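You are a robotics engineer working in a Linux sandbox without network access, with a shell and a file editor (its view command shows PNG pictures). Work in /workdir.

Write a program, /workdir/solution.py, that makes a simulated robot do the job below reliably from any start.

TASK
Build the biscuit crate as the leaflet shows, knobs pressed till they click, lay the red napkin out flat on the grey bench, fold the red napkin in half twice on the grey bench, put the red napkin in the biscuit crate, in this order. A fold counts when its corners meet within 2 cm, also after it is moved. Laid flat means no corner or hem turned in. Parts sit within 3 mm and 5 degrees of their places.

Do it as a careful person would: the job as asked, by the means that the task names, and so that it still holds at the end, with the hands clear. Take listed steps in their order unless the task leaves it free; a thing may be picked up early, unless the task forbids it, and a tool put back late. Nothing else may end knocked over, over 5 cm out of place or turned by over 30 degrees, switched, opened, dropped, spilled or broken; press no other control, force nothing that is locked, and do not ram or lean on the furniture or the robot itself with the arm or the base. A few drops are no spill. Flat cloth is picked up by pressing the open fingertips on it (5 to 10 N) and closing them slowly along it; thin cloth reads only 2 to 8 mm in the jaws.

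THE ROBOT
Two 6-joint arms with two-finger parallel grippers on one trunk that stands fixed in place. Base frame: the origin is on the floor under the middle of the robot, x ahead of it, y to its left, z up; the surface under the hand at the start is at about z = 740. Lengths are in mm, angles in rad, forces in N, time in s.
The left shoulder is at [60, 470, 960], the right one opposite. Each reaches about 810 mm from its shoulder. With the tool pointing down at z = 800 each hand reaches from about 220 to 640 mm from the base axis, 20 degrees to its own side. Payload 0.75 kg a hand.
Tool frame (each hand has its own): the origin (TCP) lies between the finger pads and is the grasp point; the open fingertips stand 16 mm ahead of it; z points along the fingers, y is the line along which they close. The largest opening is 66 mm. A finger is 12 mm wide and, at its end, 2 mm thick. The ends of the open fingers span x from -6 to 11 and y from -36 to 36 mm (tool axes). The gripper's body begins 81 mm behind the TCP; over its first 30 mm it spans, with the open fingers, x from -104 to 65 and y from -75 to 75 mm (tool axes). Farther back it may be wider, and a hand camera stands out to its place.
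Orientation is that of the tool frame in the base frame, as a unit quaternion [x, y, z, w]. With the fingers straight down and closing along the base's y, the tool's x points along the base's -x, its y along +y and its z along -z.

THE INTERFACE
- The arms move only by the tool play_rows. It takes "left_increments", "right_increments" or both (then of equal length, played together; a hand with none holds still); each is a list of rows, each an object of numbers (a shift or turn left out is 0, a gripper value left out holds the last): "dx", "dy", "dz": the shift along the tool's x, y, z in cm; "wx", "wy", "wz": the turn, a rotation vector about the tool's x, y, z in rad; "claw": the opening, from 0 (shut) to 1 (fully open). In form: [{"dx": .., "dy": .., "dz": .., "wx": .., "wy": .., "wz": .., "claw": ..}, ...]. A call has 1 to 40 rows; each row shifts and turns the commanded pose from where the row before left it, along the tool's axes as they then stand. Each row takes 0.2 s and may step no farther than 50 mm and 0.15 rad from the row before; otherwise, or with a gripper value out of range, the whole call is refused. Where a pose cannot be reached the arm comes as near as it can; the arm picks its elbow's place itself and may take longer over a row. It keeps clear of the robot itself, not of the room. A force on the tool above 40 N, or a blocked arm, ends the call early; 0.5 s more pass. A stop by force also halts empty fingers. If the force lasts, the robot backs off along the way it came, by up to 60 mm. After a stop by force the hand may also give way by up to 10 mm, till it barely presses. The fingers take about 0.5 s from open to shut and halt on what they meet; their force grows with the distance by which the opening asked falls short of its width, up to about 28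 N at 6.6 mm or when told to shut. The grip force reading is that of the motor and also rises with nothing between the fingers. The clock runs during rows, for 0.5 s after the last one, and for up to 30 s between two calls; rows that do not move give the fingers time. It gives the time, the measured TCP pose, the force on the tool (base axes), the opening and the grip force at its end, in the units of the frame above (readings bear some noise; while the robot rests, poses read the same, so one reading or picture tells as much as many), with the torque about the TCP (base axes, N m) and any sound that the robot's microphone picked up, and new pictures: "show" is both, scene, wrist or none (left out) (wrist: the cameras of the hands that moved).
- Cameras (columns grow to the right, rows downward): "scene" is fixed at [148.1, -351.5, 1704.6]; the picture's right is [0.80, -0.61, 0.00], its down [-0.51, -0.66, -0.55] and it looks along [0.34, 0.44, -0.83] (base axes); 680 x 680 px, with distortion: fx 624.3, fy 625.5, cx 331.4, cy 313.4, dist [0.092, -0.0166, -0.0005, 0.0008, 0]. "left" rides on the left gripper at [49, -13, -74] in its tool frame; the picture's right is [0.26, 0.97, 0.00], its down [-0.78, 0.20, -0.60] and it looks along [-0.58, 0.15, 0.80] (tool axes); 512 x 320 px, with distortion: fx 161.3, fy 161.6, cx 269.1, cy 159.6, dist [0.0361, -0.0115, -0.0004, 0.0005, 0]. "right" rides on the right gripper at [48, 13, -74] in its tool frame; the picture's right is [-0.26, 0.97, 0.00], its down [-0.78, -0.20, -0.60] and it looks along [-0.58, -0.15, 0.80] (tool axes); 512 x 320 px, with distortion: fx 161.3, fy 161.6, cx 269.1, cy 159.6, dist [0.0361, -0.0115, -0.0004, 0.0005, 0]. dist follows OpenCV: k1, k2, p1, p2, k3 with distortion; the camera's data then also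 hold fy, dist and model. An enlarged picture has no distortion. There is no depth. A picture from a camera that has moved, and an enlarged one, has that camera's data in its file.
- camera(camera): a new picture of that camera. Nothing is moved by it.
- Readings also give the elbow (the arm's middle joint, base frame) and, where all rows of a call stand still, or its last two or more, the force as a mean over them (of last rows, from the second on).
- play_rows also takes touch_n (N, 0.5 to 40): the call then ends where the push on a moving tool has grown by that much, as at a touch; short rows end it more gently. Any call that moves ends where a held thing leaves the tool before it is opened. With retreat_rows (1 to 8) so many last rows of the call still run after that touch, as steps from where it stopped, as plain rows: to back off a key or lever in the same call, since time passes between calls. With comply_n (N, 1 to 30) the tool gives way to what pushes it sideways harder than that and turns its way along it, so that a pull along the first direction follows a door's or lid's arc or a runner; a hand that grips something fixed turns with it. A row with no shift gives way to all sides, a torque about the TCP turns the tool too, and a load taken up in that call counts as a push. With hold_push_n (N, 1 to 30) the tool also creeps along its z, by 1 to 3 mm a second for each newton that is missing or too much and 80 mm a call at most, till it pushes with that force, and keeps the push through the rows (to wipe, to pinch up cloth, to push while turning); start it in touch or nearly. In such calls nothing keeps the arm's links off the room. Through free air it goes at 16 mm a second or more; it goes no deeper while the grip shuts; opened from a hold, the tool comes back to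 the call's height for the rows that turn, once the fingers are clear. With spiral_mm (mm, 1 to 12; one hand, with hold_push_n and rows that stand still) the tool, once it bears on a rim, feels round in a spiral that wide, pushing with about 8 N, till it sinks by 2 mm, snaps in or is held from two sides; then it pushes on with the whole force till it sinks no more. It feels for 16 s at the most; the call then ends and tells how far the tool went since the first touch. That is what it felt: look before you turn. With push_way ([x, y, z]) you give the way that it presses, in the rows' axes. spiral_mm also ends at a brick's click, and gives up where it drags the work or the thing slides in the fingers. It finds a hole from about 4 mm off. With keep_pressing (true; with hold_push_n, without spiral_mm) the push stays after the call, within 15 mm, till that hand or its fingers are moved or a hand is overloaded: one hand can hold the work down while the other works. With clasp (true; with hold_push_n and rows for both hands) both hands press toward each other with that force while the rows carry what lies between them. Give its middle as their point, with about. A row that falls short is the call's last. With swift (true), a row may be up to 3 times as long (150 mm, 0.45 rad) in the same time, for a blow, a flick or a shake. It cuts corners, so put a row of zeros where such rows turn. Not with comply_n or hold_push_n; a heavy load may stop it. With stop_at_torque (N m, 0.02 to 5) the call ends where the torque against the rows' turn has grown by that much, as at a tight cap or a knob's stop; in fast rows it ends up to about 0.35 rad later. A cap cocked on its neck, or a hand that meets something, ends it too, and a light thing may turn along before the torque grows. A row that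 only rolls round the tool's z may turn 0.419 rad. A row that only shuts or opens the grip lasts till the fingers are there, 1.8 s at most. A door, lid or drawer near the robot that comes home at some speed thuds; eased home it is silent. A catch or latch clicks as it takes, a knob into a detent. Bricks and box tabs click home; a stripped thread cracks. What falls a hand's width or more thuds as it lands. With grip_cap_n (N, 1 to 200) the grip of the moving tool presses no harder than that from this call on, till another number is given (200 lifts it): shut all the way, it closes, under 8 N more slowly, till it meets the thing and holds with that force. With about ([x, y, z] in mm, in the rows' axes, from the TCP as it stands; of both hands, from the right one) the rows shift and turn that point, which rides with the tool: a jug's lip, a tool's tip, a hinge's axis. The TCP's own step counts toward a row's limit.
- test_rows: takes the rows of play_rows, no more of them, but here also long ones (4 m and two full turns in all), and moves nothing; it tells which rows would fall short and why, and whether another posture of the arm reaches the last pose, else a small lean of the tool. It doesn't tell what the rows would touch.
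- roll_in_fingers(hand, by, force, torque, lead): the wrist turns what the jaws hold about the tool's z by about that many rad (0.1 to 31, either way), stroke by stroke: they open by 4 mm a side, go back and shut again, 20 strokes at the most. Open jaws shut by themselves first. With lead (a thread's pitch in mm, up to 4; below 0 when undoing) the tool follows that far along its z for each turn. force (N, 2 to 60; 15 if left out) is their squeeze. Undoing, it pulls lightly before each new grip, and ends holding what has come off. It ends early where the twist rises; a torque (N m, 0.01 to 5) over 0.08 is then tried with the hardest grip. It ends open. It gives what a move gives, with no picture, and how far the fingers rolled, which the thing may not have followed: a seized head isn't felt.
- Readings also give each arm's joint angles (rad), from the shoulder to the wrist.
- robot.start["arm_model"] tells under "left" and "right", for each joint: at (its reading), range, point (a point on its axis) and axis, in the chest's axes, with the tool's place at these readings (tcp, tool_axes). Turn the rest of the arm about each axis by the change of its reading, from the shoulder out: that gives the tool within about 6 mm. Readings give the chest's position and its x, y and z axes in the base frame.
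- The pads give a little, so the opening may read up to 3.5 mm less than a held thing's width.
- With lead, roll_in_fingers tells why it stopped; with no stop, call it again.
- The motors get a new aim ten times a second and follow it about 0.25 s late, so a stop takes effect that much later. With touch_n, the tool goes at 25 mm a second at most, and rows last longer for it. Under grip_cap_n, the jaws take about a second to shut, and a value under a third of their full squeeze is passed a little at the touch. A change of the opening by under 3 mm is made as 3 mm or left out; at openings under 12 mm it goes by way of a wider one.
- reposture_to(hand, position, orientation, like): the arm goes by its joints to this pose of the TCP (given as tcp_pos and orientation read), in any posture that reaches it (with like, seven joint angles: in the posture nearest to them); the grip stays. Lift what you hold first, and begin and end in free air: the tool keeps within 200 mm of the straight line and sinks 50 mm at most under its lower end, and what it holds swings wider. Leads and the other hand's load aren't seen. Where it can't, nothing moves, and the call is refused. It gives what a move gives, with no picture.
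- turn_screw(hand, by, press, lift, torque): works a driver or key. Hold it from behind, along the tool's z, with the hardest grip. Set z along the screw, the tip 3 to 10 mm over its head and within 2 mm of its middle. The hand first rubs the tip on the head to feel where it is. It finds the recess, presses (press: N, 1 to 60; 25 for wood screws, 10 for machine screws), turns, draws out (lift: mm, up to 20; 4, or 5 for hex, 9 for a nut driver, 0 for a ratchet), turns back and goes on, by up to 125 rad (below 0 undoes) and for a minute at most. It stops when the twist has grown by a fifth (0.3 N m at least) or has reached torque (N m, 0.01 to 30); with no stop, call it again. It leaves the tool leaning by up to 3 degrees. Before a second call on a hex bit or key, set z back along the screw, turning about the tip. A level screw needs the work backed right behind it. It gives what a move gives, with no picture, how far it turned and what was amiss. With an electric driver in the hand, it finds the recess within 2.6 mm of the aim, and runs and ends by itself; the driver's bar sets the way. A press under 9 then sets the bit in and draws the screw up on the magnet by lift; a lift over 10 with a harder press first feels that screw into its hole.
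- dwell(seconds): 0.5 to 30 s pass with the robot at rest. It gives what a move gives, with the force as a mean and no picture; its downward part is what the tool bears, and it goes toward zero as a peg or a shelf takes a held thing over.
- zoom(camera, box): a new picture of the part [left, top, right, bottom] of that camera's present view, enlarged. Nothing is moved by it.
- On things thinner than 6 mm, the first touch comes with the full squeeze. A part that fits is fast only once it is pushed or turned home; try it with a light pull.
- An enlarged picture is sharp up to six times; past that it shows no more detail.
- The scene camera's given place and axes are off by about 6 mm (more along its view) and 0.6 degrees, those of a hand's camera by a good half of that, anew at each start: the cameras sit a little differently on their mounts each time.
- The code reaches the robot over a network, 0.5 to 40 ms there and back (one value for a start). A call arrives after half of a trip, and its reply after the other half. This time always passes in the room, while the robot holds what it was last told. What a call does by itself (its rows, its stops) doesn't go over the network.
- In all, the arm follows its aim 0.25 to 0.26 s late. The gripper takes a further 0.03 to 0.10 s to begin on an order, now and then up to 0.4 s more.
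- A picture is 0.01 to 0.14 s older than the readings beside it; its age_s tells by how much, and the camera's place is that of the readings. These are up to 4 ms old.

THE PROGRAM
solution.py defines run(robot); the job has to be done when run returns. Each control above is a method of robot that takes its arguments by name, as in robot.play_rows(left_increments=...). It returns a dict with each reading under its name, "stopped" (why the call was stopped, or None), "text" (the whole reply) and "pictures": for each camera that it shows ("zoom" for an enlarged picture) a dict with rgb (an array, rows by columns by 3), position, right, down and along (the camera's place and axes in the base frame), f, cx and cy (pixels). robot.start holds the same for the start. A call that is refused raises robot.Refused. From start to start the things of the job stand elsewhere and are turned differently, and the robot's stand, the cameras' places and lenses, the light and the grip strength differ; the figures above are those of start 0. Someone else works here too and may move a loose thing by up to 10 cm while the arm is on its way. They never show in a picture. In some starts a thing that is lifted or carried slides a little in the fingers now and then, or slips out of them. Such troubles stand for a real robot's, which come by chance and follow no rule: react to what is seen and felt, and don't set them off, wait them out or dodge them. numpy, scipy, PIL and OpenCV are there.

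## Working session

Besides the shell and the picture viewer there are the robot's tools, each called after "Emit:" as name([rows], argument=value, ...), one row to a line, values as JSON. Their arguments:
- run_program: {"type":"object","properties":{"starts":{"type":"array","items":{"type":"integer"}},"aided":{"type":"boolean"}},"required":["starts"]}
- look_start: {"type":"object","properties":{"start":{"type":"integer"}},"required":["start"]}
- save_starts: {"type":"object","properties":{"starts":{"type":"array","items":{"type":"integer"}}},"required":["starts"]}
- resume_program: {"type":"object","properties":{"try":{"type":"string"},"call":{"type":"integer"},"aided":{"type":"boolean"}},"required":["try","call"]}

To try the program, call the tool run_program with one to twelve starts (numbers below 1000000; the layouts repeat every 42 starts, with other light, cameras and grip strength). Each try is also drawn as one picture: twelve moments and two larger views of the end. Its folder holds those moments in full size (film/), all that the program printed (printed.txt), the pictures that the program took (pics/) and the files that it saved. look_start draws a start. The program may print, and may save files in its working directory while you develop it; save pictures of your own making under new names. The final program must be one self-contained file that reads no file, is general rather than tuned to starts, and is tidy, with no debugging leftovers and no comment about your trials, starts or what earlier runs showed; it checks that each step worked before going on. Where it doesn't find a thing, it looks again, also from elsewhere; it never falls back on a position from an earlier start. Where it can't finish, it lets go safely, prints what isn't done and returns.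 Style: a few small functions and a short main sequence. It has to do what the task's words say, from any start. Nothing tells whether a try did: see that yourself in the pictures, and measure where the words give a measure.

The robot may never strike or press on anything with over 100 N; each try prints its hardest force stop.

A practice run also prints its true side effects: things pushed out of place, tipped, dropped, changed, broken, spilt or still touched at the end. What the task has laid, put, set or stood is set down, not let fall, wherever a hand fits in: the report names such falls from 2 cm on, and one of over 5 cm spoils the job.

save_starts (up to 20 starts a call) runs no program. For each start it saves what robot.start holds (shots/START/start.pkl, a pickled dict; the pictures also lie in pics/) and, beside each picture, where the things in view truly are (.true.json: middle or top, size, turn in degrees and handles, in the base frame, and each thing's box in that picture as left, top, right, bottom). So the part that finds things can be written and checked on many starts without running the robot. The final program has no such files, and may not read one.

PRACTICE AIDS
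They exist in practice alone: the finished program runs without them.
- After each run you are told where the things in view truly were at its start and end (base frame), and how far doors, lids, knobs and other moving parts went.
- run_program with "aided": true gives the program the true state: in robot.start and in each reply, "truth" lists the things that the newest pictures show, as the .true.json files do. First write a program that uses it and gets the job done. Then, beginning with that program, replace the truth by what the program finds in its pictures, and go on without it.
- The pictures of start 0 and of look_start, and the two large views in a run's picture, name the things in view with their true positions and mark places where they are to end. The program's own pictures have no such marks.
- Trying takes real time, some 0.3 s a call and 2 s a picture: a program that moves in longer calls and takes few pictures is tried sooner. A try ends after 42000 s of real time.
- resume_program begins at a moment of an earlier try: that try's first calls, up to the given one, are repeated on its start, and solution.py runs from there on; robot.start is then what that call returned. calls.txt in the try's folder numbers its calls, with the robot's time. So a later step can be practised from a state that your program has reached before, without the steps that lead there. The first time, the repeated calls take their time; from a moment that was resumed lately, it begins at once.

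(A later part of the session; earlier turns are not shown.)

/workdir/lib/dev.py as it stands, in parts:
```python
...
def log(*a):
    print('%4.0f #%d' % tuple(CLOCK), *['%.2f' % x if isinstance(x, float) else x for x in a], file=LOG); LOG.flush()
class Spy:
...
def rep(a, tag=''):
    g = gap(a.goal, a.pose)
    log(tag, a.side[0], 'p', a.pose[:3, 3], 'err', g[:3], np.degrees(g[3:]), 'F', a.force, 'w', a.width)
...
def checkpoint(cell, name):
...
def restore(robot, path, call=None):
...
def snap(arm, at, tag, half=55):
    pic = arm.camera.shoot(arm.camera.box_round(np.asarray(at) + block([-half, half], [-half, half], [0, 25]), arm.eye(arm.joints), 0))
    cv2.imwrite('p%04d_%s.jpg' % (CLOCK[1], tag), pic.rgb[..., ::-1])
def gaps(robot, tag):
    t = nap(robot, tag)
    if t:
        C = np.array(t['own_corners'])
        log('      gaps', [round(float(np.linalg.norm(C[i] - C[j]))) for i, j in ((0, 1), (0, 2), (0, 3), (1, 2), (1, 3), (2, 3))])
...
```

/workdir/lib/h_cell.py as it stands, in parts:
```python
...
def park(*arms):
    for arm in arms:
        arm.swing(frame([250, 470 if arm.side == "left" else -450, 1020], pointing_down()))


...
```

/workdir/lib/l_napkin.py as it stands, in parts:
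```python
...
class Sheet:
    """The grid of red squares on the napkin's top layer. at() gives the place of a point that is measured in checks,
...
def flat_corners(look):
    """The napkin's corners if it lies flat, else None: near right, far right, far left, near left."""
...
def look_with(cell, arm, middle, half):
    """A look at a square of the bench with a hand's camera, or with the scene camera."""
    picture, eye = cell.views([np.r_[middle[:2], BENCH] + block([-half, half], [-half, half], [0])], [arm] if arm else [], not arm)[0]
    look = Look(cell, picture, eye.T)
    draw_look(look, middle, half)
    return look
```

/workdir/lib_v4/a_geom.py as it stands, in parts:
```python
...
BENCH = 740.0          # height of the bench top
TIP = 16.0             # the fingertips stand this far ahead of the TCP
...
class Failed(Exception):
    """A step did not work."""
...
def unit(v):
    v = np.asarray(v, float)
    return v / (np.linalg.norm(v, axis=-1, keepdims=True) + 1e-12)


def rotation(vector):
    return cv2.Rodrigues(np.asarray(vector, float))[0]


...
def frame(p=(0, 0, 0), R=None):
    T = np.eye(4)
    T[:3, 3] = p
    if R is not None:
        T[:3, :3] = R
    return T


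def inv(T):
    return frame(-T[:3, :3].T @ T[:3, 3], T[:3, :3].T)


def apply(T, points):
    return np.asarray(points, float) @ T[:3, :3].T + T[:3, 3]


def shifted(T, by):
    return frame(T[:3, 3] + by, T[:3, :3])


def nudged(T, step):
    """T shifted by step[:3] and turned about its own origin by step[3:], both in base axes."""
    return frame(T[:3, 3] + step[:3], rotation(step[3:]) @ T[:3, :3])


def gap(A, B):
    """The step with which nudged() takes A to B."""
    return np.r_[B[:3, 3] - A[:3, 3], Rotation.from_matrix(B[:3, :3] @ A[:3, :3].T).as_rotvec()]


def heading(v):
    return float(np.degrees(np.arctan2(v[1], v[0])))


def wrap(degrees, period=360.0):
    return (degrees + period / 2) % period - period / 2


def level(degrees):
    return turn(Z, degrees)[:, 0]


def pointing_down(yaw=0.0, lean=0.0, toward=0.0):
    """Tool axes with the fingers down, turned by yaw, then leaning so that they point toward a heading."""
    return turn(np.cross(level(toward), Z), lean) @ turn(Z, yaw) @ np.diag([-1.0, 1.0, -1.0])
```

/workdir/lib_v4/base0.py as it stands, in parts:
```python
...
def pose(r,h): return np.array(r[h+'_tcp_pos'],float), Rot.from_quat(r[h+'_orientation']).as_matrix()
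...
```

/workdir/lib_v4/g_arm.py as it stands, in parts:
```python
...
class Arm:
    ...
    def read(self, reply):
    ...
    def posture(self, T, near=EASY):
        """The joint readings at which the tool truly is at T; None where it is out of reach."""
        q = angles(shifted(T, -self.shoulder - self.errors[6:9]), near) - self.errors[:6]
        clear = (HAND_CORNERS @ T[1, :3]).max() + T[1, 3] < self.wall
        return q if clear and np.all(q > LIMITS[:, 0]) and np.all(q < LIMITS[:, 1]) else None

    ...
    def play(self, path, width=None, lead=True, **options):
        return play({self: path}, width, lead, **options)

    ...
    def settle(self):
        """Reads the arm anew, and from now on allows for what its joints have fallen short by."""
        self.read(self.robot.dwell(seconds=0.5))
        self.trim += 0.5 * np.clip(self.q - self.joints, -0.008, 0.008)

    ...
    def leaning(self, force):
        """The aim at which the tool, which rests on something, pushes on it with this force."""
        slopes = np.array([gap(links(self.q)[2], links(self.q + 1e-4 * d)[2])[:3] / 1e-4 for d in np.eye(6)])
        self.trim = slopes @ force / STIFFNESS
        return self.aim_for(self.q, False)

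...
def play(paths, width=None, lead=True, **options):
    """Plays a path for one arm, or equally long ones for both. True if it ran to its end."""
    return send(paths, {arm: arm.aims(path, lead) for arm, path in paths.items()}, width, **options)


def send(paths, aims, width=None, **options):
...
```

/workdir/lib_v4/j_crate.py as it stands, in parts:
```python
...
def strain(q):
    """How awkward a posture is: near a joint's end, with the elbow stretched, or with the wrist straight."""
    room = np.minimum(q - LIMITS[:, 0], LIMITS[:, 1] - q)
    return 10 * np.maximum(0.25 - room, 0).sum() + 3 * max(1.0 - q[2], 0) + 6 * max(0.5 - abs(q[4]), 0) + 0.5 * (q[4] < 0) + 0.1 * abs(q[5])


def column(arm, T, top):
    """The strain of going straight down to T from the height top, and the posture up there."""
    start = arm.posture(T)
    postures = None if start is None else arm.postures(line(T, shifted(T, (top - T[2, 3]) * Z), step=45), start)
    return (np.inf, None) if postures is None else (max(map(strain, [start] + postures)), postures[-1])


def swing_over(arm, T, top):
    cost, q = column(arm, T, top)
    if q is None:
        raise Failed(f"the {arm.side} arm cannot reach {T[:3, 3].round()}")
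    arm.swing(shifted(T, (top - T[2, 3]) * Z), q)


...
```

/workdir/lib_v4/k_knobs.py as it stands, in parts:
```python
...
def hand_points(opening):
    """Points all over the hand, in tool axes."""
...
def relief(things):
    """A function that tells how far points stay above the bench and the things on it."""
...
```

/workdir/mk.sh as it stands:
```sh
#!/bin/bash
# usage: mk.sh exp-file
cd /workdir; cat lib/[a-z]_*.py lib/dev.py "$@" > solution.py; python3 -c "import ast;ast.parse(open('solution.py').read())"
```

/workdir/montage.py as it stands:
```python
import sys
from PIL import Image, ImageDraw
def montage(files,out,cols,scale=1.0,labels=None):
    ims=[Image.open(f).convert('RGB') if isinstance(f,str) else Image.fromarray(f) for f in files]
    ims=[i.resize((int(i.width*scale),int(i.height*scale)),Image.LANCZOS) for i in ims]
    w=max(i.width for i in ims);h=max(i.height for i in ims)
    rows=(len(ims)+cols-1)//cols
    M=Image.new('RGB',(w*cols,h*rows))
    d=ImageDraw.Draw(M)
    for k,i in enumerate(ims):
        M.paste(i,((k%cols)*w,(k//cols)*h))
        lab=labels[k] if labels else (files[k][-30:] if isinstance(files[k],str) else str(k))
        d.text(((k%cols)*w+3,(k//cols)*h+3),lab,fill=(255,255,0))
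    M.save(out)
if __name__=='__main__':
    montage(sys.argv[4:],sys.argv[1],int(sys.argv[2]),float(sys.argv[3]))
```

View /workdir/start0/pics/000_scene.png

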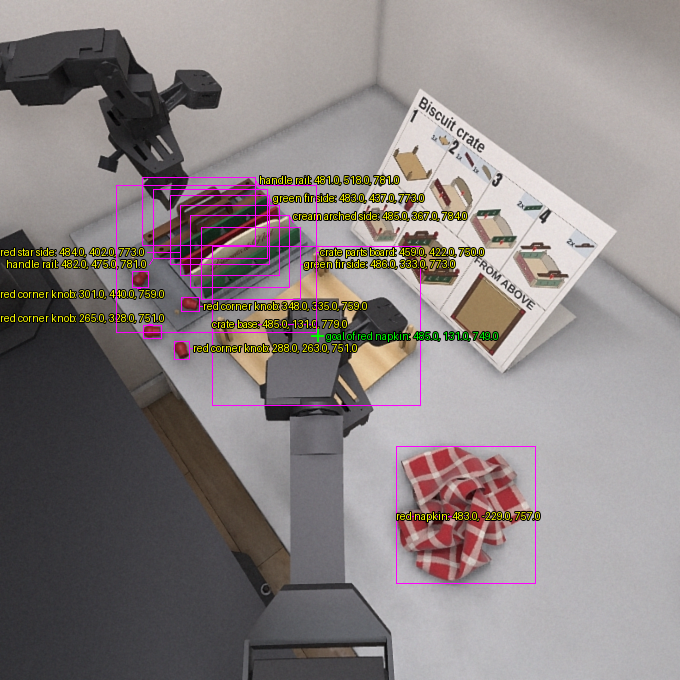

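```bash
cd /workdir; sed -n 120,200p lib_v4/l_cloth.py; for f in n4 n5 n6 n7 n8 n9 n10; do echo "#### $f"; cat exp/$f.py; done
```

```text
def easy_pose(arm, point, yaw):
    """A tool pose with the fingertips at a point, leaning no more than the arm needs to."""
    def cost(T):
        q = arm.posture(T, arm.q)
        return np.inf if q is None else strain(q) + 2 * (1 + T[2, 2])
    poses = [frame(point, pointing_down(yaw, lean, heading(point - arm.shoulder))) @ frame([-3.75, 0, -TIP]) for lean in range(0, 91, 5)]
    return min(poses, key=cost)


def carry(routes, step=20.0, yaws=None, rest=1, **options):
    """Takes the fingertips of one or both hands through their points, in step with each other."""
    paths = {arm: [arm.goal] for arm in routes}
    yaws = {arm: spin_of(arm.goal) for arm in routes} | (yaws or {})
    for points in zip(*routes.values()):
        steps = {arm: gap(paths[arm][-1], easy_pose(arm, np.array(p, float), yaws[arm])) for arm, p in zip(routes, points)}
        count = 1 + int(max(max(np.linalg.norm(d[:3]) / step, np.linalg.norm(d[3:]) / 0.09) for d in steps.values()))
        for arm, d in steps.items():
            start = paths[arm][-1]
            paths[arm] += [nudged(start, d * (i + 1) / count) for i in range(count)]
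    return play({arm: path[1:] + path[-1:] * rest for arm, path in paths.items()}, **options)


def tip_of(arm):
    return apply(arm.goal, [3.75, 0, TIP])


def let_go(*arms):
    play({arm: [arm.goal] * 4 for arm in arms}, 40)
    carry({arm: [tip_of(arm) + 70 * Z] for arm in arms}, step=12, rest=0)
#### n4


def run(robot):
    robot = Spy(robot)
    cell = restore(robot, '/workdir/runs/021_start3/kite.pkl'); L, R = cell.arms
    note_inner(L, -110)
    target = np.array([380, 0, BENCH])
    for opening in (36, 50, 62):
        look = look_at(cell, [R], target)
        pts = outline(look)
        tip = pts[np.argmax(pts @ level(-130))]
        P, inward = hem_point(look, tip, 90)
        if take(cell, R, P + 10 * level(inward), inward, opening, 0, 8, 0, eye=R, tag='h%d' % opening): break
        R.rise(850); eye_on(R, target)
    else: return
    gone = (opening - 36) * 0.3
    note_inner(R, inward)
    h = lambda x, z, y=132 - gone: {L: [held_at(L, [x, y, BENCH + z], -90)], R: [held_at(R, [x, -y, BENCH + z], 124)]}
    glide({L: [held_at(L, [500, 170, BENCH + 200], -110)], R: [held_at(R, [420, -30, BENCH + 200], inward)]})
    glide(h(400, 290, 120)); glide(h(290, 270)); nap(robot, 'tri_hang'); rep(L); rep(R)
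    glide(h(290, 225)); glide(h(420, 130), rest=0); glide(h(570, 30)); nap(robot, 'tri'); rep(L); rep(R)
    let_go(R)
    eye_on(R, target)
    look = look_at(cell, [R], target)
    true_corners(robot, look, 'tri')
    checkpoint(cell, 'tri')
    D = min(look.corners(), key=lambda c: c[1][0, 3])[1]
    inward = heading(D[:, 0])
    for opening in (36, 50):
        if take(cell, R, apply(D, [16, 0, 0]), inward, opening, 0, 8, 0, eye=R, tag='d%d' % opening): break
        R.rise(850)
    else: return
    note_inner(R, inward)
    h = lambda x, z, y=111, **k: {L: [held_at(L, [x, y, BENCH + z], -45, **k)], R: [held_at(R, [x, -y, BENCH + z], 45, **k)]}
    glide({L: [held_at(L, [560, 130, BENCH + 150], -70)], R: [held_at(R, [430, -30, BENCH + 150], 20)]})
    glide(h(520, 310, 105)); glide(h(620, 300)); nap(robot, 'sq_hang'); rep(L); rep(R)
    glide(h(620, 265)); glide(h(470, 150), rest=0); glide(h(317, 20, lean=0)); nap(robot, 'sq'); rep(L); rep(R)
    checkpoint(cell, 'sq')
    untuck({L: -45, R: 45})
    target = np.array([430, 0, BENCH])
    eye_on(R, target); eye_on(L, target)
    look = look_at(cell, [L, R], target)
    true_corners(robot, look, 'flat')
    checkpoint(cell, 'flat')
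#### n5


def run(robot):
    robot = Spy(robot)
    cell = restore(robot, '/workdir/runs/023_start3/sq.pkl'); L, R = cell.arms
    def h(x, z, y=111, c=0, **k): return {L: [held_at(L, [x, c + y, BENCH + z], -45, **k)], R: [held_at(R, [x, c - y, BENCH + z], 45, **k)]}
    def path(*stops, **k):
        stops = [h(*s) for s in stops]
        glide({a: [s[a][0] for s in stops] for a in (L, R)}, **k)
    def up(y=111, x=630):
        path((330, 150, y), (480, 320, y), (x, 315, y), step=25)
    path((290, 20), step=10); nap(robot, 'drag290')
    path((240, 20), step=10); nap(robot, 'drag240')
    up(); nap(robot, 'hang'); path((590, 270), (500, 210), (400, 120), (300, 20)); nap(robot, 'V1')
    up(117); nap(robot, 'hang117'); path((590, 270, 117), (500, 210, 117), (400, 120, 117), (300, 20, 117)); nap(robot, 'V2')
    up(); path((600, 285), (480, 230), (380, 150), (300, 20), step=45); nap(robot, 'V3fast')
    up(104); nap(robot, 'hang104'); path((590, 270, 104), (500, 210, 104), (400, 120, 104), (300, 20, 104)); nap(robot, 'V4')
#### n6


def run(robot):
    robot = Spy(robot)
    cell = restore(robot, '/workdir/runs/023_start3/sq.pkl'); L, R = cell.arms
    def h(x, z, y=117, c=0, **k): return {L: [held_at(L, [x, c + y, BENCH + z], -45, **k)], R: [held_at(R, [x, c - y, BENCH + z], 45, **k)]}
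    def path(*stops, **k):
        stops = [h(*s) for s in stops]
        glide({a: [s[a][0] for s in stops] for a in (L, R)}, **k)
    path((330, 150), (480, 320), (630, 315), step=25)
    path((590, 270), (500, 210), (400, 120), (345, 50), rest=0); glide(h(318, 8, lean=0), step=8); nap(robot, 'V2')
    untuck({L: -45, R: 45}, travel=0.75)
    target = np.array([430, 0, BENCH])
    eye_on(R, target); eye_on(L, target)
    looks = {a: look_at(cell, [a], target) for a in (L, R)}
    nap(robot, 'flat')
    checkpoint(cell, 'flat')
    cs = {a: box_corners(looks[a]) for a in (L, R)}
    far = {L: refine(looks[L], cs[L][0]), R: refine(looks[R], cs[R][1])}
    near = {L: refine(looks[L], cs[L][3]), R: refine(looks[R], cs[R][2])}
    if not take_two(cell, far): return
    nap(robot, 'pinched')
    routes = {}
    for a in (L, R):
        p0, p1 = apply(far[a], [52, 0, 0]), apply(near[a], [52, 0, 0])
        s = np.linalg.norm(p1 - p0) / 2
        i0 = heading(far[a][:, 0]); i1 = heading(near[a][:, 0]) + 180
        routes[a] = [held_at(a, p0 + (p1 - p0) * k + z * s * Z, i0 + wrap(i1 - i0) * k) for k, z in ((0.08, 0.35), (0.25, 0.72), (0.5, 0.92), (0.75, 0.72), (0.93, 0.35), (1, 0.12))]
    glide(routes, step=10); nap(robot, 'over'); rep(L); rep(R)
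    checkpoint(cell, 'over')
    snap(L, tip_of(L), 'L_over'); snap(R, tip_of(R), 'R_over')
    play({a: [a.goal] * 5 for a in (L, R)}, 50); nap(robot, 'opened')
    snap(L, tip_of(L), 'L_open'); snap(R, tip_of(R), 'R_open')
    play({a: [shifted(a.goal, -k * 30 * near[a][:3, 0] + k * 60 * Z) for k in np.linspace(0.1, 1, 10)] for a in (L, R)})
    for a in (L, R): a.rise(860)
    eye_on(R, target); eye_on(L, target)
    look_at(cell, [L, R], target)
    nap(robot, 'fold1')
    checkpoint(cell, 'fold1')
#### n7


def run(robot):
    robot = Spy(robot)
    cell = restore(robot, '/workdir/runs/023_start3/sq.pkl'); L, R = cell.arms
    def h(x, z, inward=45, y=117, c=0, **k): return {L: [held_at(L, [x, c + y, BENCH + z], -inward, **k)], R: [held_at(R, [x, c - y, BENCH + z], inward, **k)]}
    def path(*stops, **k):
        stops = [h(*s) for s in stops]
        glide({a: [s[a][0] for s in stops] for a in (L, R)}, **k)
    def good(tag):
        C = np.array(nap(robot, tag)['own_corners'])
        sides = np.linalg.norm(C - np.roll(C, -1, 0), axis=1)
        log('      sides', sides)
        return sides[0] > 308 and min(sides[1], sides[3]) > 290
    for n, (i0, i1, i2) in enumerate([(45, 45, 45), (0, 0, 20), (20, 20, 30), (65, 65, 55)] * 2 + [(0, 0, 20), (20, 20, 30), (45, 45, 45)]):
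        path((330, 150, 30), (480, 330, i0), (650, 320, i0), step=25, rest=4)
        if n < 4: nap(robot, 'hang%d' % i0)
        path((640, 285, i0), (560, 255, i1), (470, 205, i1), (380, 115, i2), (330, 50, 45), step=12, rest=0); glide(h(308, 10, lean=0), step=8)
        if good('lay%d' % i0) and n >= 7: break
    untuck({L: -45, R: 45}, travel=0.5)
    target = np.array([430, 0, BENCH])
    eye_on(R, target); eye_on(L, target)
    look_at(cell, [L, R], target)
    good('flat')
    checkpoint(cell, 'flat')
#### n8


def run(robot):
    robot = Spy(robot)
    cell = restore(robot, '/workdir/runs/026_start3/flat.pkl'); L, R = cell.arms
    target = np.array([430, 0, BENCH])
    Q = {a: quad(look_at(cell, [a], target)) for a in (L, R)}
    mids = {L: (Q[L][0] + Q[L][3]) / 2, R: (Q[R][1] + Q[R][2]) / 2}
    across = unit(mids[L] - mids[R]); inward = heading(across) - 90
    mids = {L: mids[L] - 18 * across, R: mids[R] + 18 * across}
    poses = {a: tuck_pose(cell, a, mids[a] - 27 * level(inward), inward, 52, 0, flips=[f]) for a, f in ((L, 180), (R, 0))}
    for a in (L, R): swing_over(a, poses[a], BENCH + 110)
    for _ in range(3):
        todo = {a: T for a, T in poses.items() if not 0.8 < a.width < 10}
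        if not todo or pinch2(todo, 52, 2.5, grip_cap_n=40): break
    else: return
    for a in (L, R): note_inner(a, inward)
    half = np.linalg.norm(mids[L] - mids[R]) / 2 + 1
    def h(x, z, **k): return {L: [held_at(L, [x, half, BENCH + z], 0, **k)], R: [held_at(R, [x, -half, BENCH + z], 0, **k)]}
    def path(*stops, **k):
        stops = [h(*s) for s in stops]
        glide({a: [s[a][0] for s in stops] for a in (L, R)}, **k)
    path((470, 90), (560, 190), step=12, rest=4); gaps(robot, 'hang')
    checkpoint(cell, 'hang')
    path((545, 150), (470, 120), (390, 80), (330, 35), step=10, rest=0); glide(h(305, 8, lean=0), step=8); gaps(robot, 'laid')
    play({a: [a.goal] * 4 for a in (L, R)}, 30)
    play({a: [shifted(a.goal, k * np.array([-35, 0, 20])) for k in np.linspace(0.15, 1, 7)] for a in (L, R)})
    play({a: [shifted(a.goal, k * 100 * Z) for k in np.linspace(0.2, 1, 5)] for a in (L, R)})
    target = np.array([380, 0, BENCH])
    eye_on(R, target); eye_on(L, target)
    Q = quad(look_at(cell, [L, R], target))
    gaps(robot, 'fold1')
    checkpoint(cell, 'fold1')
    mid = Q.mean(0); inward = heading(Q[0] + Q[3] - Q[1] - Q[2])
    pose = tuck_pose(cell, R, mid - 31 * level(inward), inward, 60, 0); swing_over(R, pose, BENCH + 110)
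    if not (pinch2({R: pose}, 60, 2.5, grip_cap_n=40) or pinch2({R: pose}, 60, 2.5, grip_cap_n=40)): return
    snap(L, tip_of(R), 'f2up', 130)
    note_inner(R, inward)
    g = lambda y, z, **k: held_at(R, [380, y, BENCH + z], 90, **k)
    glide({R: [g(30, 90), g(90, 190)]}, step=12, rest=4); gaps(robot, 'hang2'); snap(L, [380, 90, BENCH + 90], 'hang2', 130)
    glide({R: [g(75, 150), g(0, 118), g(-80, 78), g(-135, 35), g(-160, 10, lean=0)]}, step=10); gaps(robot, 'laid2'); snap(L, [380, -90, BENCH], 'laid2', 100)
    checkpoint(cell, 'laid2')
    R.grip(44, 4); R.move(shifted(R.goal, [0, -35, 20]), step=6); R.rise(860)
    eye_on(R, target)
    look_at(cell, [L, R], target); gaps(robot, 'fold2')
    checkpoint(cell, 'fold2')
#### n9


def run(robot):
    robot = Spy(robot)
    cell = restore(robot, '/workdir/runs/026_start3/flat.pkl'); L, R = cell.arms
    tests = [(36, 6, 200), (36, 6, 40), (50, 6, 200), (26, 6, 40), (36, 3, 40), (36, 10, 40), (26, 6, 200), (20, 6, 40), (36, 3, 200), (50, 6, 40), (30, 8, 40), (30, 8, 200)]
    for n, (opening, force, cap) in enumerate(tests):
        x = 350 + 40 * (n % 4); y = 135 - 12 * (n // 4)
        poses = {a: tuck_pose(cell, a, np.array([x - opening / 2, 12 + s * y, 0]), 0, opening, 0) for a, s in ((L, 1), (R, -1))}
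        if n == 0:
            for a in (L, R): swing_over(a, poses[a], BENCH + 110)
        else:
            play({a: between(a.goal, shifted(poses[a], 50 * Z), 5) for a in (L, R)})
        pinch2(poses, opening, force, grip_cap_n=cap)
        spread({L: 0, R: 0}, opening, travel=0)
        if n % 4 == 3: nap(robot, 'n%d' % n)
    target = np.array([430, 0, BENCH])
    for a in (L, R): a.rise(860); eye_on(a, target)
    look_at(cell, [L, R], target)
#### n10


def run(robot):
    robot = Spy(robot)
    cell = restore(robot, '/workdir/runs/029_start3/fold1.pkl'); L, R = cell.arms
    def test(tag, specs, opening, force, travel, cap):
        poses = {a: tuck_pose(cell, a, np.array([x, y, 0]), i, opening, tilt) for a, (x, y, i, tilt) in specs.items()}
        for a in poses: swing_over(a, poses[a], BENCH + 110)
        inwards = {a: s[2] for a, s in specs.items()}
        pinch3(poses, inwards, opening, force, travel, eye=True, tag=tag, grip_cap_n=cap)
        nap(robot, tag)
        spread(inwards, opening, 1, travel)
        for a in poses: a.rise(860)
        gaps(robot, tag + 'after')
    test('scoopR', {R: (420, -174, 90, 2)}, 60, 4, 0.5, 200)
    test('bothL', {L: (420, 150, -90, 0)}, 56, 6, 0.5, 10)
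    park(L)
    test('alongR', {R: (430, -50, 90, 0)}, 56, 6, 0, 10)
    test('scoopR2', {R: (320, -174, 90, 3.5)}, 60, 4, 0.5, 12)
```

```bash
cd /workdir; sed -n 1,60p lib/k_knobs.py; cat show.py load.py; ls runs; cat shots/0/pics/*scene*.true.json | python3 -c "
import json,sys
d=json.load(sys.stdin)
for t in (d if isinstance(d,list) else d.get('things',d)):
    if 'napkin' in json.dumps(t): print(t)
"
```

```text
# ---------------------------------------------------------------- knobs

PEG_OUT = PEG_TOP - POST_TOP - 8         # how far a peg stands out of its rail


def hand_points(opening):
    """Points all over the hand, in tool axes."""
    points = [block(*[np.linspace(a, b, (b - a) // 9 + 2) for a, b in box]) for box in HAND_BOXES]
    for z in np.r_[17:-10:-3, -10:-70:-8]:
        back, front, thick = (np.interp(z, [-45, -25, 0, 17], v) for v in ([-28, -20, -9, -1.5], [30, 24, 15, 9], [27, 22, 10, 2]))
        ys = opening / 2 + np.linspace(0, thick, 4)
        points.append(block(np.linspace(back, front, 6), np.r_[ys, -ys], [z]))
    return np.vstack(points)


def relief(things):
    """A function that tells how far points stay above the bench and the things on it."""
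    heights = np.full((1800, 1200), BENCH, np.float32)
    for points in sorted((apply(t.T, v) for t in things for v in t.shape.vertices), key=lambda p: p[:, 2].max()):
        cv2.fillConvexPoly(heights, cv2.convexHull((points[:, :2] + [0, 900]).round().astype(np.int32)), points[:, 2].max())
    heights = cv2.dilate(heights, np.ones((3, 3)))
    return lambda p: (p[:, 2] - heights[(p[:, 1] + 900).astype(int), p[:, 0].astype(int).clip(0)]).min()


def knob_at(head, tilt, toward):
    """The pose of a knob with its head at a point, tipped by tilt toward a heading."""
    return frame(head, turn(Z, toward) @ turn(Y, tilt)) @ frame(-BULB)


def match_knob(views, place, cell=0.7, half=48):
    """Rough poses of a knob near a place, the likeliest first: its outline is tried in all attitudes on the red in each picture."""
    span, patches = (np.arange(-half, half) + 0.5) * cell, []
    for picture, eye in views:
        sight = unit(place - eye.T[:3, 3])
        axes = np.array([unit(np.cross(sight, X)), unit(np.cross(sight, np.cross(sight, X)))])
        at = picture.project(place + span[None, :, None] * axes[0] + span[:, None, None] * axes[1], eye.T) - 0.5
        sign = 2 * picture.likeness("red") - 1 + 0.5 * picture.likeness("robot")
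        patches.append((axes, cv2.remap(sign, at.astype(np.float32), None, cv2.INTER_LINEAR)))
    trials, rows = [], np.vstack([axes for axes, _ in patches] + [0.15 * Z])
    for tilt, toward in [(0, 0)] + list(itertools.product((82, 102, 125, 163), range(0, 360, 12))):
        T, score, offsets = knob_at(np.zeros(3), tilt, toward), 0, []
        for axes, sign in patches:
            outline = np.zeros((60, 60), np.float32)
            for vertices in KNOB.vertices:
                cv2.fillConvexPoly(outline, cv2.convexHull(((apply(T, vertices) @ axes.T / cell + 29.5) * 8).astype(np.int32)), 1, shift=3)
            _, top, _, corner = cv2.minMaxLoc(cv2.matchTemplate(sign, outline, cv2.TM_CCORR))
            score, offsets = score + top, offsets + list((np.array(corner) + 30 - half) * cell)
        trials.append((score, shifted(T, place + np.linalg.lstsq(rows, offsets + [0], rcond=None)[0])))
    poses = []
    for _, T in sorted(trials, key=lambda trial: -trial[0]):
        if all(T[:3, 2] @ other[:3, 2] < 0.85 for other in poses):
            poses.append(T)
    return poses[:4]


def red_spots(cell, picture, eye):
    """The places of the small red patches on the bench that belong to nothing known."""
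    known = [thing for thing in cell.built if thing.shape.colour in ("red", "cream")]
import sys, glob
from PIL import Image, ImageDraw
# show.py width file... : packs pictures in rows, scaled to a height
H=int(sys.argv[1]); W=1400
ims=[]
for f in sys.argv[2:]:
    i=Image.open(f).convert('RGB')
    if '_s_' in f: i=i.crop((130,130,600,600))
    k=min(H/i.height, W/i.width); i=i.resize((int(i.width*k),int(i.height*k)),Image.LANCZOS)
    ImageDraw.Draw(i).text((3,3),'/'.join(f.split('/')[-2:])[4:-4],fill=(0,0,255)); ims.append(i)
x=y=0; pos=[]
for i in ims:
    if x+i.width>W: x=0;y+=H
    pos.append((x,y)); x+=i.width
M=Image.new('RGB',(max(p[0]+i.width for p,i in zip(pos,ims)),y+H))
for p,i in zip(pos,ims): M.paste(i,p)
M.save('/workdir/tmp/m.jpg',quality=88); print(M.size)
import glob
for _f in sorted(glob.glob('/workdir/lib/[a-z]_*.py')):
    exec(compile(open(_f).read(), _f, 'exec'))
import pickle, json, time
from PIL import Image
from montage import montage
np.set_printoptions(precision=2, suppress=True, linewidth=200, legacy="1.25")
def pic_of(d,white=(1,1,1)):
    E=d['eye']
    return Picture(dict(rgb=d['rgb'],f=d['f'],cx=d['centre'][0],cy=d['centre'][1],right=E[:3,0],down=E[:3,1],along=E[:3,2],position=E[:3,3]),d.get('white',white))
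def overlay(pic,eye,things,up=1,others=()):
    im=cv2.resize(pic.rgb,None,fx=up,fy=up,interpolation=cv2.INTER_CUBIC).copy()
    for t in things:
        pts,px,n,free=visible_edges(t,list(things)+list(others),pic,eye,False)
        for p,f in zip(px,free):
            x,y=(p*up).astype(int); im[y:y+1+(up>1),x:x+1+(up>1)]=(0,255,255) if f else (0,0,255)
    return im
def rectify(pic,eye,T,origin,u,v,ur,vr,k=12,grid=2):
    us=np.arange(ur[0],ur[1],1/k); vs=np.arange(vr[1],vr[0],-1/k)
    P=np.array(origin,float)+us[None,:,None]*np.array(u)+vs[:,None,None]*np.array(v)
    px=(pic.project(apply(T,P),eye)-0.5).astype(np.float32)
    im=cv2.remap(pic.rgb,px,None,cv2.INTER_CUBIC).copy()
    for a in range(int(np.ceil(ur[0])),int(ur[1])+1):
        if a%grid: continue
        x=int((a-ur[0])*k)
        for b in range(int(np.ceil(vr[0])),int(vr[1])+1):
            if b%grid: continue
            y=int((vr[1]-b)*k); cv2.circle(im,(x,y),1 if (a%10==0 or b%10==0) else 0,(0,0,255),-1)
        if a%(5*grid)==0 or grid<=2 and a%4==0: cv2.putText(im,str(a),(x-8,im.shape[0]-4),0,0.35,(0,0,0),1)
    for b in range(int(np.ceil(vr[0])),int(vr[1])+1):
        if b%(5*grid)==0 or grid<=2 and b%4==0: cv2.putText(im,str(b),(1,int((vr[1]-b)*k)+3),0,0.35,(0,0,0),1)
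    return im
def log(*a): print(*['%.2f' % x if isinstance(x, float) else x for x in a])
class NoCell: things=[]
def look_of(d): return Look(NoCell, pic_of(d), d['eye'])
004_start7
005_start0
006_start0
007_start7
008_start3
008_start8
009_start3
010_start29
011_start1
011_start2
011_start5
012_start0
012_start2
012_start5
013_start29
013_start5
014_start27
014_start29
014_start3
015_start1
015_start12
015_start5
015_start7
016_start1
016_start12
016_start29
016_start5
017_start1
018_start1
019_start0
019_start17
019_start3
020_start0
020_start17
020_start3
021_start3
022_start3
023_start3
024_start3
025_start3
026_start3
027_start3
028_start3
029_start3
030_start3
031_start3
032_start3
033_start3
034_start3
{'name': 'red napkin', 'centre': [483.0, -229.0, 757.0], 'corners': [[393.0, -285.0, 749.0], [572.0, -304.0, 741.0], [598.0, -208.0, 741.0], [464.0, -126.0, 741.0]], 'top_z': 796.0, 'own_corners': [[441.0, -255.0, 740.0], [388.0, -229.0, 757.0], [434.0, -199.0, 771.0], [572.0, -304.0, 741.0]], 'lies_open': 0.25, 'box': [396, 446, 535, 583]}
```

```bash
cd /workdir; cat exp/n3.py; cat runs/021_start3/log.txt | tail -30; ls runs/021_start3 runs/023_start3 | tr '\n' ' '; cat runs/026_start3/log.txt | grep -v STOP | tail -30
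```

```text
def run(robot):
    robot = Spy(robot)
    cell = restore(robot, '/workdir/runs/020_start3/kite.pkl'); L, R = cell.arms
    target = np.array([420, 0, BENCH])
    let_go(R)
    eye_on(R, target)
    look = look_at(cell, [L, R], target)
    C = true_corners(robot, look, 'kite')[0][1]
    for opening in (36, 50):
        if take(cell, L, apply(C, [14, 0, 0]), heading(C[:, 0]), opening, eye=R, tag='c%d' % opening): break
        L.rise(850)
    carry({L: [tip_of(L) + [0, 0, 200], [400, 60, 1190]]}); nap(robot, 'hang')
    snap(R, [400, 60, 980], 'hang', 220)
    park(R)
    carry({L: [[340, -120, 1190]]}, yaws={L: spin_of(L.goal)}); nap(robot, 'hang2')
    carry({L: [[340, -120, 1140], [370, -80, 1100], [560, 200, 860]]}, step=14); nap(robot, 'kite')
    target = np.array([420, 0, BENCH])
    eye_on(R, target)
    look = look_at(cell, [R], target)
    true_corners(robot, look, 'kite')
    checkpoint(cell, 'kite')
 239 #214    NAP kite [[498, -170, 741], [447, -139, 740], [383, 77, 743], [426, 115, 741]] 0.36 782.00
 239 #214     corner 0.76 [424.5 107.5] -110.00 true 3 7.65
 239 #214     corner 0.76 [319.5  16. ] -5.00 true 2 88.08
 239 #214 tuck left 0.04 [419.7  94.3 741. ] -110.00 [-0. -0. -1.] [-0.9  0.3 -0. ]
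 247 #218  touch l p [416.9  75.4 757.7] err [-0.  -0.2  4.2] [-0.2 -0.   0.1] F [-4.9  5.8 10.1] w 36.10
 250 #220  press l p [416.8  75.6 757.7] err [-0.1 -0.  -0. ] [-0.2  0.1  0.1] F [-7.3  7.5 12.2] w 35.90
 252 #222  shut l p [415.1  65.8 757.7] err [4.3 7.1 0. ] [0.1 0.1 0.4] F [-5.2 10.5 14.4] w 4.00
 256 #225  up l p [410.   57.9 778.5] err [-0.8 -0.8  0.8] [-0.1  0.1  0.2] F [ 5.5 -5.3 -5.2] w 1.90
 261 #228    NAP hang [[394, 45, 953], [331, 31, 819], [420, 92, 915], [408, 63, 1174]] 0.14 1215.00
 265 #232    NAP hang2 [[335, -155, 956], [281, -191, 820], [355, -90, 913], [347, -123, 1167]] 0.14 1211.00
 274 #234    NAP kite [[449, 56, 764], [304, -41, 750], [457, 71, 741], [565, 213, 843]] 0.38 874.00
 276 #238    NAP kite [[450, 57, 764], [305, -40, 750], [456, 71, 741], [566, 213, 843]] 0.38 874.00
 276 #238     corner 0.89 [313.5 -48.5] 45.00 true 1 15.02
 276 #238     corner 0.86 [760.5 380.5] 180.00 true 3 276.21
 276 #238     corner 0.85 [757.5 152.5] 45.00 true 3 225.25
 276 #238     corner 0.73 [687.  248.5] 130.00 true 3 162.19
 276 #238     corner 0.71 [738.  416.5] -115.00 true 3 285.31
 276 #238 CHECKPOINT kite
runs/021_start3: calls.txt film film.png kite.pkl log.txt p0221_c36press.jpg p0223_c36shut.jpg p0226_c36up.jpg p0229_hang.jpg pics printed.txt solution.py v0213_look.jpg v0213_look.pkl v0214_s_kite.jpg v0228_s_hang.jpg v0232_s_hang2.jpg v0234_s_kite.jpg v0237_look.jpg v0237_look.pkl v0238_s_kite.jpg  runs/023_start3: calls.txt film film.png flat.pkl log.txt p0246_h36press.jpg p0250_h36shut.jpg p0253_h36up.jpg p0274_d36press.jpg p0276_d36shut.jpg p0279_d36up.jpg pics printed.txt solution.py sq.pkl tri.pkl v0239_look.jpg v0239_look.pkl v0257_s_tri_hang.jpg v0261_s_tri.jpg v0266_look.jpg v0266_look.pkl v0267_s_tri.jpg v0283_s_sq_hang.jpg v0287_s_sq.jpg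 v0304_look.jpg v0304_look.pkl v0305_s_flat.jpg  366 #289    NAP hang45 [[624, 181, 823], [654, -105, 781], [651, -121, 1037], [649, 117, 1043]] 0.14 1079.00
 376 #292    NAP lay45 [[572, 171, 744], [598, -133, 753], [300, -135, 747], [296, 130, 741]] 0.90 771.00
 376 #292       sides [305.2 298.1 265.1 279. ]
 382 #294    NAP hang0 [[652, 203, 802], [644, -116, 770], [645, -116, 1035], [645, 103, 1046]] 0.12 1086.00
 392 #297    NAP lay0 [[585, 198, 742], [593, -124, 754], [300, -132, 740], [296, 129, 741]] 0.89 768.00
 392 #297       sides [322.3 293.4 261.  297.1]
 398 #299    NAP hang20 [[651, 202, 802], [647, -117, 770], [649, -119, 1032], [648, 108, 1044]] 0.12 1081.00
 409 #302    NAP lay20 [[588, 194, 742], [595, -128, 754], [301, -136, 741], [296, 130, 741]] 0.89 768.00
 409 #302       sides [322.3 294.4 266.  298.9]
 415 #304    NAP hang65 [[696, 201, 820], [648, -114, 777], [649, -120, 1038], [654, 120, 1044]] 0.12 1081.00
 425 #307    NAP lay65 [[588, 193, 742], [597, -129, 754], [299, -136, 741], [296, 129, 741]] 0.90 767.00
 425 #307       sides [322.3 298.4 265.  298.9]
 441 #311    NAP lay45 [[590, 193, 742], [597, -130, 754], [298, -136, 741], [295, 128, 741]] 0.90 768.00
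 441 #311       sides [323.3 299.3 264.  302.1]
 458 #315    NAP lay0 [[583, 200, 742], [594, -123, 754], [301, -138, 741], [296, 129, 741]] 0.89 768.00
 458 #315       sides [323.4 293.7 267.  295.7]
 474 #319    NAP lay20 [[586, 197, 742], [595, -126, 754], [300, -139, 741], [296, 129, 741]] 0.90 769.00
 474 #319       sides [323.3 295.6 268.  297.9]
 490 #323    NAP lay65 [[589, 192, 742], [596, -131, 753], [303, -144, 741], [295, 128, 741]] 0.90 769.00
 490 #323       sides [323.3 293.5 272.1 300.9]
 497 #328  down l p [309.7 117.8 758.9] err [-0.9 -1.9 -0.1] [-0.5 -0.3  0.1] F [ 2.3 -3.2  5.8] w 1.90
 499 #330  down r p [ 305.  -113.9  756.5] err [-0.3  0.4 -0.1] [ 0.3 -0.6 -0. ] F [-1.6 -2.  14.5] w 1.50
 501 #331  open l p [298.4 129.7 758. ] err [ 0.5 -2.7 -1. ] [-0.2 -0.3  0.3] F [ 4.9 -5.8  4.6] w 35.10
 501 #331  open r p [ 296.1 -124.1  755.9] err [ 3.4  3.  -0.6] [ 0.3 -0.7 -0.1] F [ 8.3  9.7 12.5] w 35.50
 511 #341    NAP flat [[588, 191, 742], [595, -132, 753], [304, -156, 741], [267, 156, 741]] 0.95 756.00
 511 #341       sides [323.3 292.2 314.2 322.9]
 511 #341 CHECKPOINT flat
```

```bash
cd /workdir; cat > lib/m_hold.py <<'EOF'


# ---------------------------------------------------------------- holding the napkin
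# A stance is a tool pose as six numbers that can be blended: the place of the fingertips,
# the hand's lean (a level rotation vector) and its turn about the upright (degrees).

TIPS = frame([3.75, 0, TIP])             # the middle of the fingers' ends, in the tool's frame
HOVER = BENCH + 115


def posed(stance):
    return frame(stance[:3], rotation([*stance[3:5], 0]) @ pointing_down(stance[5])) @ inv(TIPS)


def within_roll(arm, yaw):
    middle = -50 if arm.side == "left" else 50
    return middle + wrap(yaw - middle)


def stance_of(arm):
    axes = arm.goal[:3, :3]
    lean = unit(np.cross(-Z, axes[:, 2])) * np.arccos(np.clip(-axes[2, 2], -1, 1))
    return np.r_[(arm.goal @ TIPS)[:3, 3], lean[:2], within_roll(arm, heading(-rotation(-lean) @ axes[:, 0]))]


def moved(arm, by):
    return stance_of(arm) + np.r_[by, 0, 0, 0]


def holding(arm, point, inward, lean=(0, 0)):
    """The easiest stance with the fingertips at a point and the inner finger toward a heading."""
    def effort(tilt):
        q = arm.posture(posed(stance(tilt)))
        return np.inf if q is None else strain(q) + tilt ** 2
    back = np.cross(level(heading(point - arm.shoulder)), Z)[:2]
    stance = lambda tilt: np.r_[point, lean + tilt * back, within_roll(arm, inward - 90 * arm.inner)]
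    return stance(min(np.arange(0, 1.4, 0.06), key=effort))


def glide(routes, step=14.0, rest=1, width=None, **options):
    """Takes one or both hands through their stances, in step with each other."""
    paths = {arm: [stance_of(arm)] for arm in routes}
    for stops in zip(*routes.values()):
        changes = [np.abs(stop - path[-1]) for stop, path in zip(stops, paths.values())]
        count = 1 + int(max(max(np.linalg.norm(d[:3]) / step, np.hypot(*d[3:5]) / 0.08, d[5] / 6) for d in changes))
        for stop, path in zip(stops, paths.values()):
            path += list(np.linspace(path[-1], stop, count + 1)[1:])
    return play({arm: [posed(s) for s in path[1:] + path[-1:] * rest] for arm, path in paths.items()}, width, **options)


def bear(arms, force):
    """Has the fingertips, which rest on something, press on it with this force."""
    aims = {}
    for arm in arms:
        start, arm.goal = arm.aim, shifted(arm.goal, (arm.pose[2, 3] - arm.goal[2, 3]) * Z)
        arm.aims([arm.goal], False)
        step = gap(start, arm.leaning(-force * Z))
        aims[arm] = [nudged(start, k * step) for k in (0, 0.25, 0.5, 0.75, 1, 1)]
    send({arm: [arm.goal] for arm in arms}, aims)


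def touch_down(stances, width, force):
    glide({arm: [stance + [0, 0, 12, 0, 0, 0]] for arm, stance in stances.items()}, width=width)
    for arm in stances:
        arm.settle()
    glide({arm: [stance - [0, 0, 5, 0, 0, 0]] for arm, stance in stances.items()}, step=3)
    bear(stances, force)


def lift_off(arms, height, width=None):
    for arm in arms:
        arm.trim = np.zeros(6)
    play({arm: [shifted(arm.goal, k ** 1.6 * height * Z) for k in np.linspace(0.2, 1, 6)] for arm in arms}, width)


def footing(cell, arm, spot, inward, opening, inners=(1, -1)):
    """The easiest way to set both fingertips on the bench round a spot, in line with a heading:
    its cost, the stance, and which finger is ahead."""
    hand, room_over, ways = hand_points(opening), cell.room_over, [(np.inf, None, 0)]
    for inner, lean in itertools.product(inners, np.arange(-0.72, 0.73, 0.08)):
        stance = np.r_[spot[:2], BENCH + 2 + 5 * abs(lean), lean * level(inward)[:2], within_roll(arm, inward - 90 * inner)]
        cost = 4 * lean ** 2 + column(arm, posed(stance), HOVER)[0]
        if cost < ways[-1][0] and room_over(apply(posed(stance), hand[hand[:, 2] < -5])) > 8:
            ways.append((cost, stance, inner))
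    return ways[-1]


def scoop(cell, hems, depth, inners=None):
    """Takes hold of the napkin at a place on its edge for each hand (given with the heading into the cloth):
    one finger pins it at that depth, the other slides in from the bench and pushes the edge up against it."""
    opening, stances = depth + 14, {}
    for arm, (point, inward) in hems.items():
        _, stances[arm], arm.inner = footing(cell, arm, point + (depth - opening / 2 - 1) * level(inward), inward, opening, inners[arm] if inners else (1, -1))
        log('scoop', arm.side, _, stances[arm], arm.inner)
        if stances[arm] is None:
            raise Failed(f"the napkin is out of the {arm.side} arm's reach")
    for arm, stance in stances.items():
        swing_over(arm, posed(stance), HOVER)
    touch_down(stances, opening, 3)
    shut = np.array([0.25, 0.5, 0.75, 1, 1, 1])
    paths = {arm: [shifted(arm.goal, k * opening / 2 * level(hems[arm][1])) for k in shut] for arm in hems}
    if not play(paths, np.where(opening * (1 - shut) < 14, 0, opening * (1 - shut)), False, grip_cap_n=40):
        play({arm: [arm.goal] * 2 for arm in hems}, 0, False)
    w = [arm.width for arm in hems]
    lift_off(hems, 22, 0)
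    log('  scooped', w, [arm.width for arm in hems])
    return has_cloth(hems)


def has_cloth(arms):
    return all(arm.width > 0.5 for arm in arms)


def release(ways, height=5, opening=34):
    """Sets the held edge down, opens the fingers, and strokes off it toward a heading for each hand."""
    glide({arm: [moved(arm, (BENCH + height - stance_of(arm)[2]) * Z)] for arm in ways}, step=6)
    play({arm: [arm.goal] * 4 for arm in ways}, opening)
    glide({arm: [moved(arm, (opening + 20) * level(way))] for arm, way in ways.items()}, step=7, rest=0)
    lift_off(ways, HOVER - BENCH - 15)
EOF
cat > exp/f1.py <<'EOF'


def survey_cloth(cell, middle=(440, 0), half=260):
    park(*[a for a in cell.arms if abs(a.goal[1, 3]) < 440 or a.goal[2, 3] < 1000])
    return look_with(cell, None, np.array(middle, float), half)


def arc(arm, a, b, depth):
    way = heading(b - a); a, b = a + depth * level(way), b - depth * level(way)
    s = np.linalg.norm(b - a) / 2
    return [holding(arm, a + (b - a) * k + z * s * Z, way) for k, z in ((0.08, 0.35), (0.25, 0.72), (0.5, 0.92), (0.75, 0.72), (0.93, 0.35), (1, 0.1))]


def run(robot):
    robot = Spy(robot)
    cell = restore(robot, '/workdir/runs/026_start3/flat.pkl', 414); L, R = cell.arms
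    cell.room_over = relief(cell.things)
    look = survey_cloth(cell); gaps(robot, 'flat')
    C = flat_corners(look); log('corners', C)
    sheet = Sheet(look); log(len(sheet.places), sheet.angle, sheet.numbers.max(0))
    e = 28.75 / CHECK; i = 14 / CHECK
    moves = {R: sheet.at([[-e, -e + i], [7 + e, -e + i]]), L: sheet.at([[-e, 7 + e - i], [7 + e, 7 + e - i]])}
    log(moves[R], moves[L])
    depth = 20
    if not scoop(cell, {a: (m[0], heading(m[1] - m[0])) for a, m in moves.items()}, depth, {L: [1], R: [-1]}): return
    for a in (L, R): snap(a, stance_of(a)[:3] - 10 * Z, 'up' + a.side[0], 45)
    routes = {a: arc(a, *m, depth) for a, m in moves.items()}
    glide({a: r[:3] for a, r in routes.items()}, 10); gaps(robot, 'top')
    glide({a: r[3:] for a, r in routes.items()}, 10); gaps(robot, 'over')
    for a in (L, R): snap(a, stance_of(a)[:3] - 10 * Z, 'over' + a.side[0], 45); rep(a)
    checkpoint(cell, 'over')
    release({a: heading(m[1] - m[0]) for a, m in moves.items()})
    for a, m in moves.items(): snap(a, m[1], 'done' + a.side[0], 45)
    look = survey_cloth(cell); gaps(robot, 'fold1')
    checkpoint(cell, 'fold1')
EOF
./mk.sh exp/f1.py
```

```text
(no output)
```

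Emit:
resume_program(try="034_start3", call=414, aided=true)

```text
start 3: the program ran to its end; ended at 618 s after 14 calls; force stops 0; side effects: none; picture: runs/035_start3/film.png
truly, at the start (base frame, mm): crate base middle [493.0, 64.0, 779.0], turned -78.0 degrees; green fir side middle [475.0, 405.0, 773.0], turned 0.0 degrees; red star side middle [475.0, 370.0, 773.0], turned 0.0 degrees; cream arched side middle [475.0, 335.0, 784.0], turned 0.0 degrees; green fir side middle [475.0, 300.0, 773.0], turned 0.0 degrees; handle rail middle [475.0, 486.0, 781.0], turned 0.0 degrees; handle rail middle [475.0, 443.0, 781.0], turned 0.0 degrees; red corner knob middle [303.0, 489.0, 759.0], turned -78.0 degrees; red corner knob middle [277.0, 421.0, 752.0], turned 149.0 degrees; red corner knob middle [320.0, 347.0, 759.0], turned -102.0 degrees; red corner knob middle [268.0, 248.0, 750.0], turned -119.0 degrees; red napkin middle [428.0, -245.0, 756.0], its own corners [[388.0, -284.0, 741.0], [329.0, -239.0, 754.0], [415.0, -145.0, 741.0], [532.0, -329.0, 741.0]], 35% lying open; grey bench top [645.0, 30.0, 740.0], turned 90.0 degrees; biscuit crate top [493.0, 64.0, 749.0], turned -78.0 degrees; crate parts board middle [450.0, 390.0, 750.0], turned -90.0 degrees
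truly, at the end (base frame, mm): crate base middle [366.0, -367.0, 779.0], turned -87.0 degrees; green fir side middle [475.0, 405.0, 773.0], turned 0.0 degrees; red star side middle [475.0, 370.0, 773.0], turned 0.0 degrees; cream arched side middle [475.0, 335.0, 784.0], turned 0.0 degrees; green fir side middle [475.0, 300.0, 773.0], turned 0.0 degrees; handle rail middle [475.0, 486.0, 781.0], turned 0.0 degrees; handle rail middle [475.0, 443.0, 781.0], turned 0.0 degrees; red corner knob middle [303.0, 489.0, 759.0], turned -78.0 degrees; red corner knob middle [277.0, 421.0, 752.0], turned 149.0 degrees; red corner knob middle [320.0, 347.0, 759.0], turned -102.0 degrees; red corner knob middle [268.0, 248.0, 750.0], turned -119.0 degrees; red napkin middle [434.0, 28.0, 741.0], its own corners [[590.0, 198.0, 742.0], [593.0, -127.0, 751.0], [279.0, -137.0, 741.0], [266.0, 186.0, 743.0]], 96% lying open; grey bench top [645.0, 30.0, 740.0], turned 90.0 degrees; crate parts board middle [450.0, 390.0, 750.0], turned -90.0 degrees
```

```bash
cd /workdir; d=$(ls -d runs/*|tail -1); cat $d/log.txt; python3 show.py 330 $(ls $d/[pv]0*.jpg | sort -t/ -k3.2)
```

```text
 602 #419    NAP flat [[591, 199, 742], [593, -128, 751], [283, -135, 741], [267, 185, 741]] 0.95 753.00
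 602 #419       gaps [327, 454, 324, 310, 452, 320]
 602 #419    flat: ripple 4.76 differs 0.08 0.41 at [443.5 198.6 741. ]
 602 #419 corners None
 602 #419 64 2.34 [7. 7.]
 602 #419 [[ 277.1 -131.5  741. ]
 [ 599.1 -124.1  741. ]] [[260.2 165.5 741. ]
 [588.3 178.6 741. ]]
 602 #419 scoop right 0.06 [ 279.1 -131.4  742.    -0.    -0.    91.3] -1
 602 #419 scoop left 0.06 [262.2 165.6 742.   -0.   -0.  -87.7] 1
 618 #428   scooped [0.0, 0.0] [0.0, 0.0]
(660, 330)
```

View /workdir/tmp/m.jpg

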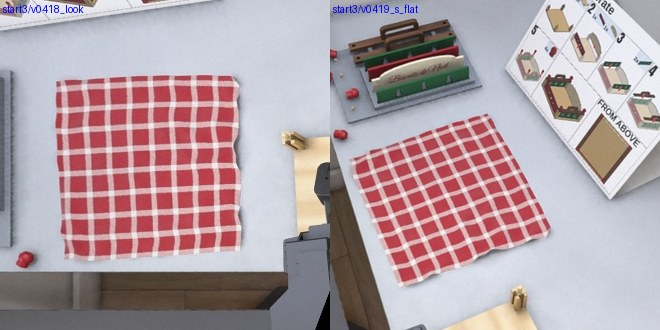

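```bash
cd /workdir; python3 - <<'EOF'
import re
s=open('lib/m_hold.py').read()
s=s.replace("""    touch_down(stances, opening, 3)
""","""    touch_down(stances, opening, 3)
    peek(hems, 'press')
""").replace("""    w = [arm.width for arm in hems]
""","""    w = [arm.width for arm in hems]; peek(hems, 'shut')
""")
open('lib/m_hold.py','w').write(s)
open('lib/dev.py','a').write("""PEEK = [False]
def peek(arms, tag, half=40):
    if PEEK[0]:
        for a in arms: snap(a, stance_of(a)[:3] - 8 * Z, tag + a.side[0], half); rep(a, '    ' + tag)
""")
s=open('exp/f1.py').read()
s=s.replace("depth = 20","depth = 26; PEEK[0] = True")
open('exp/f1.py','w').write(s)
EOF
./mk.sh exp/f1.py
```

```text
(no output)
```

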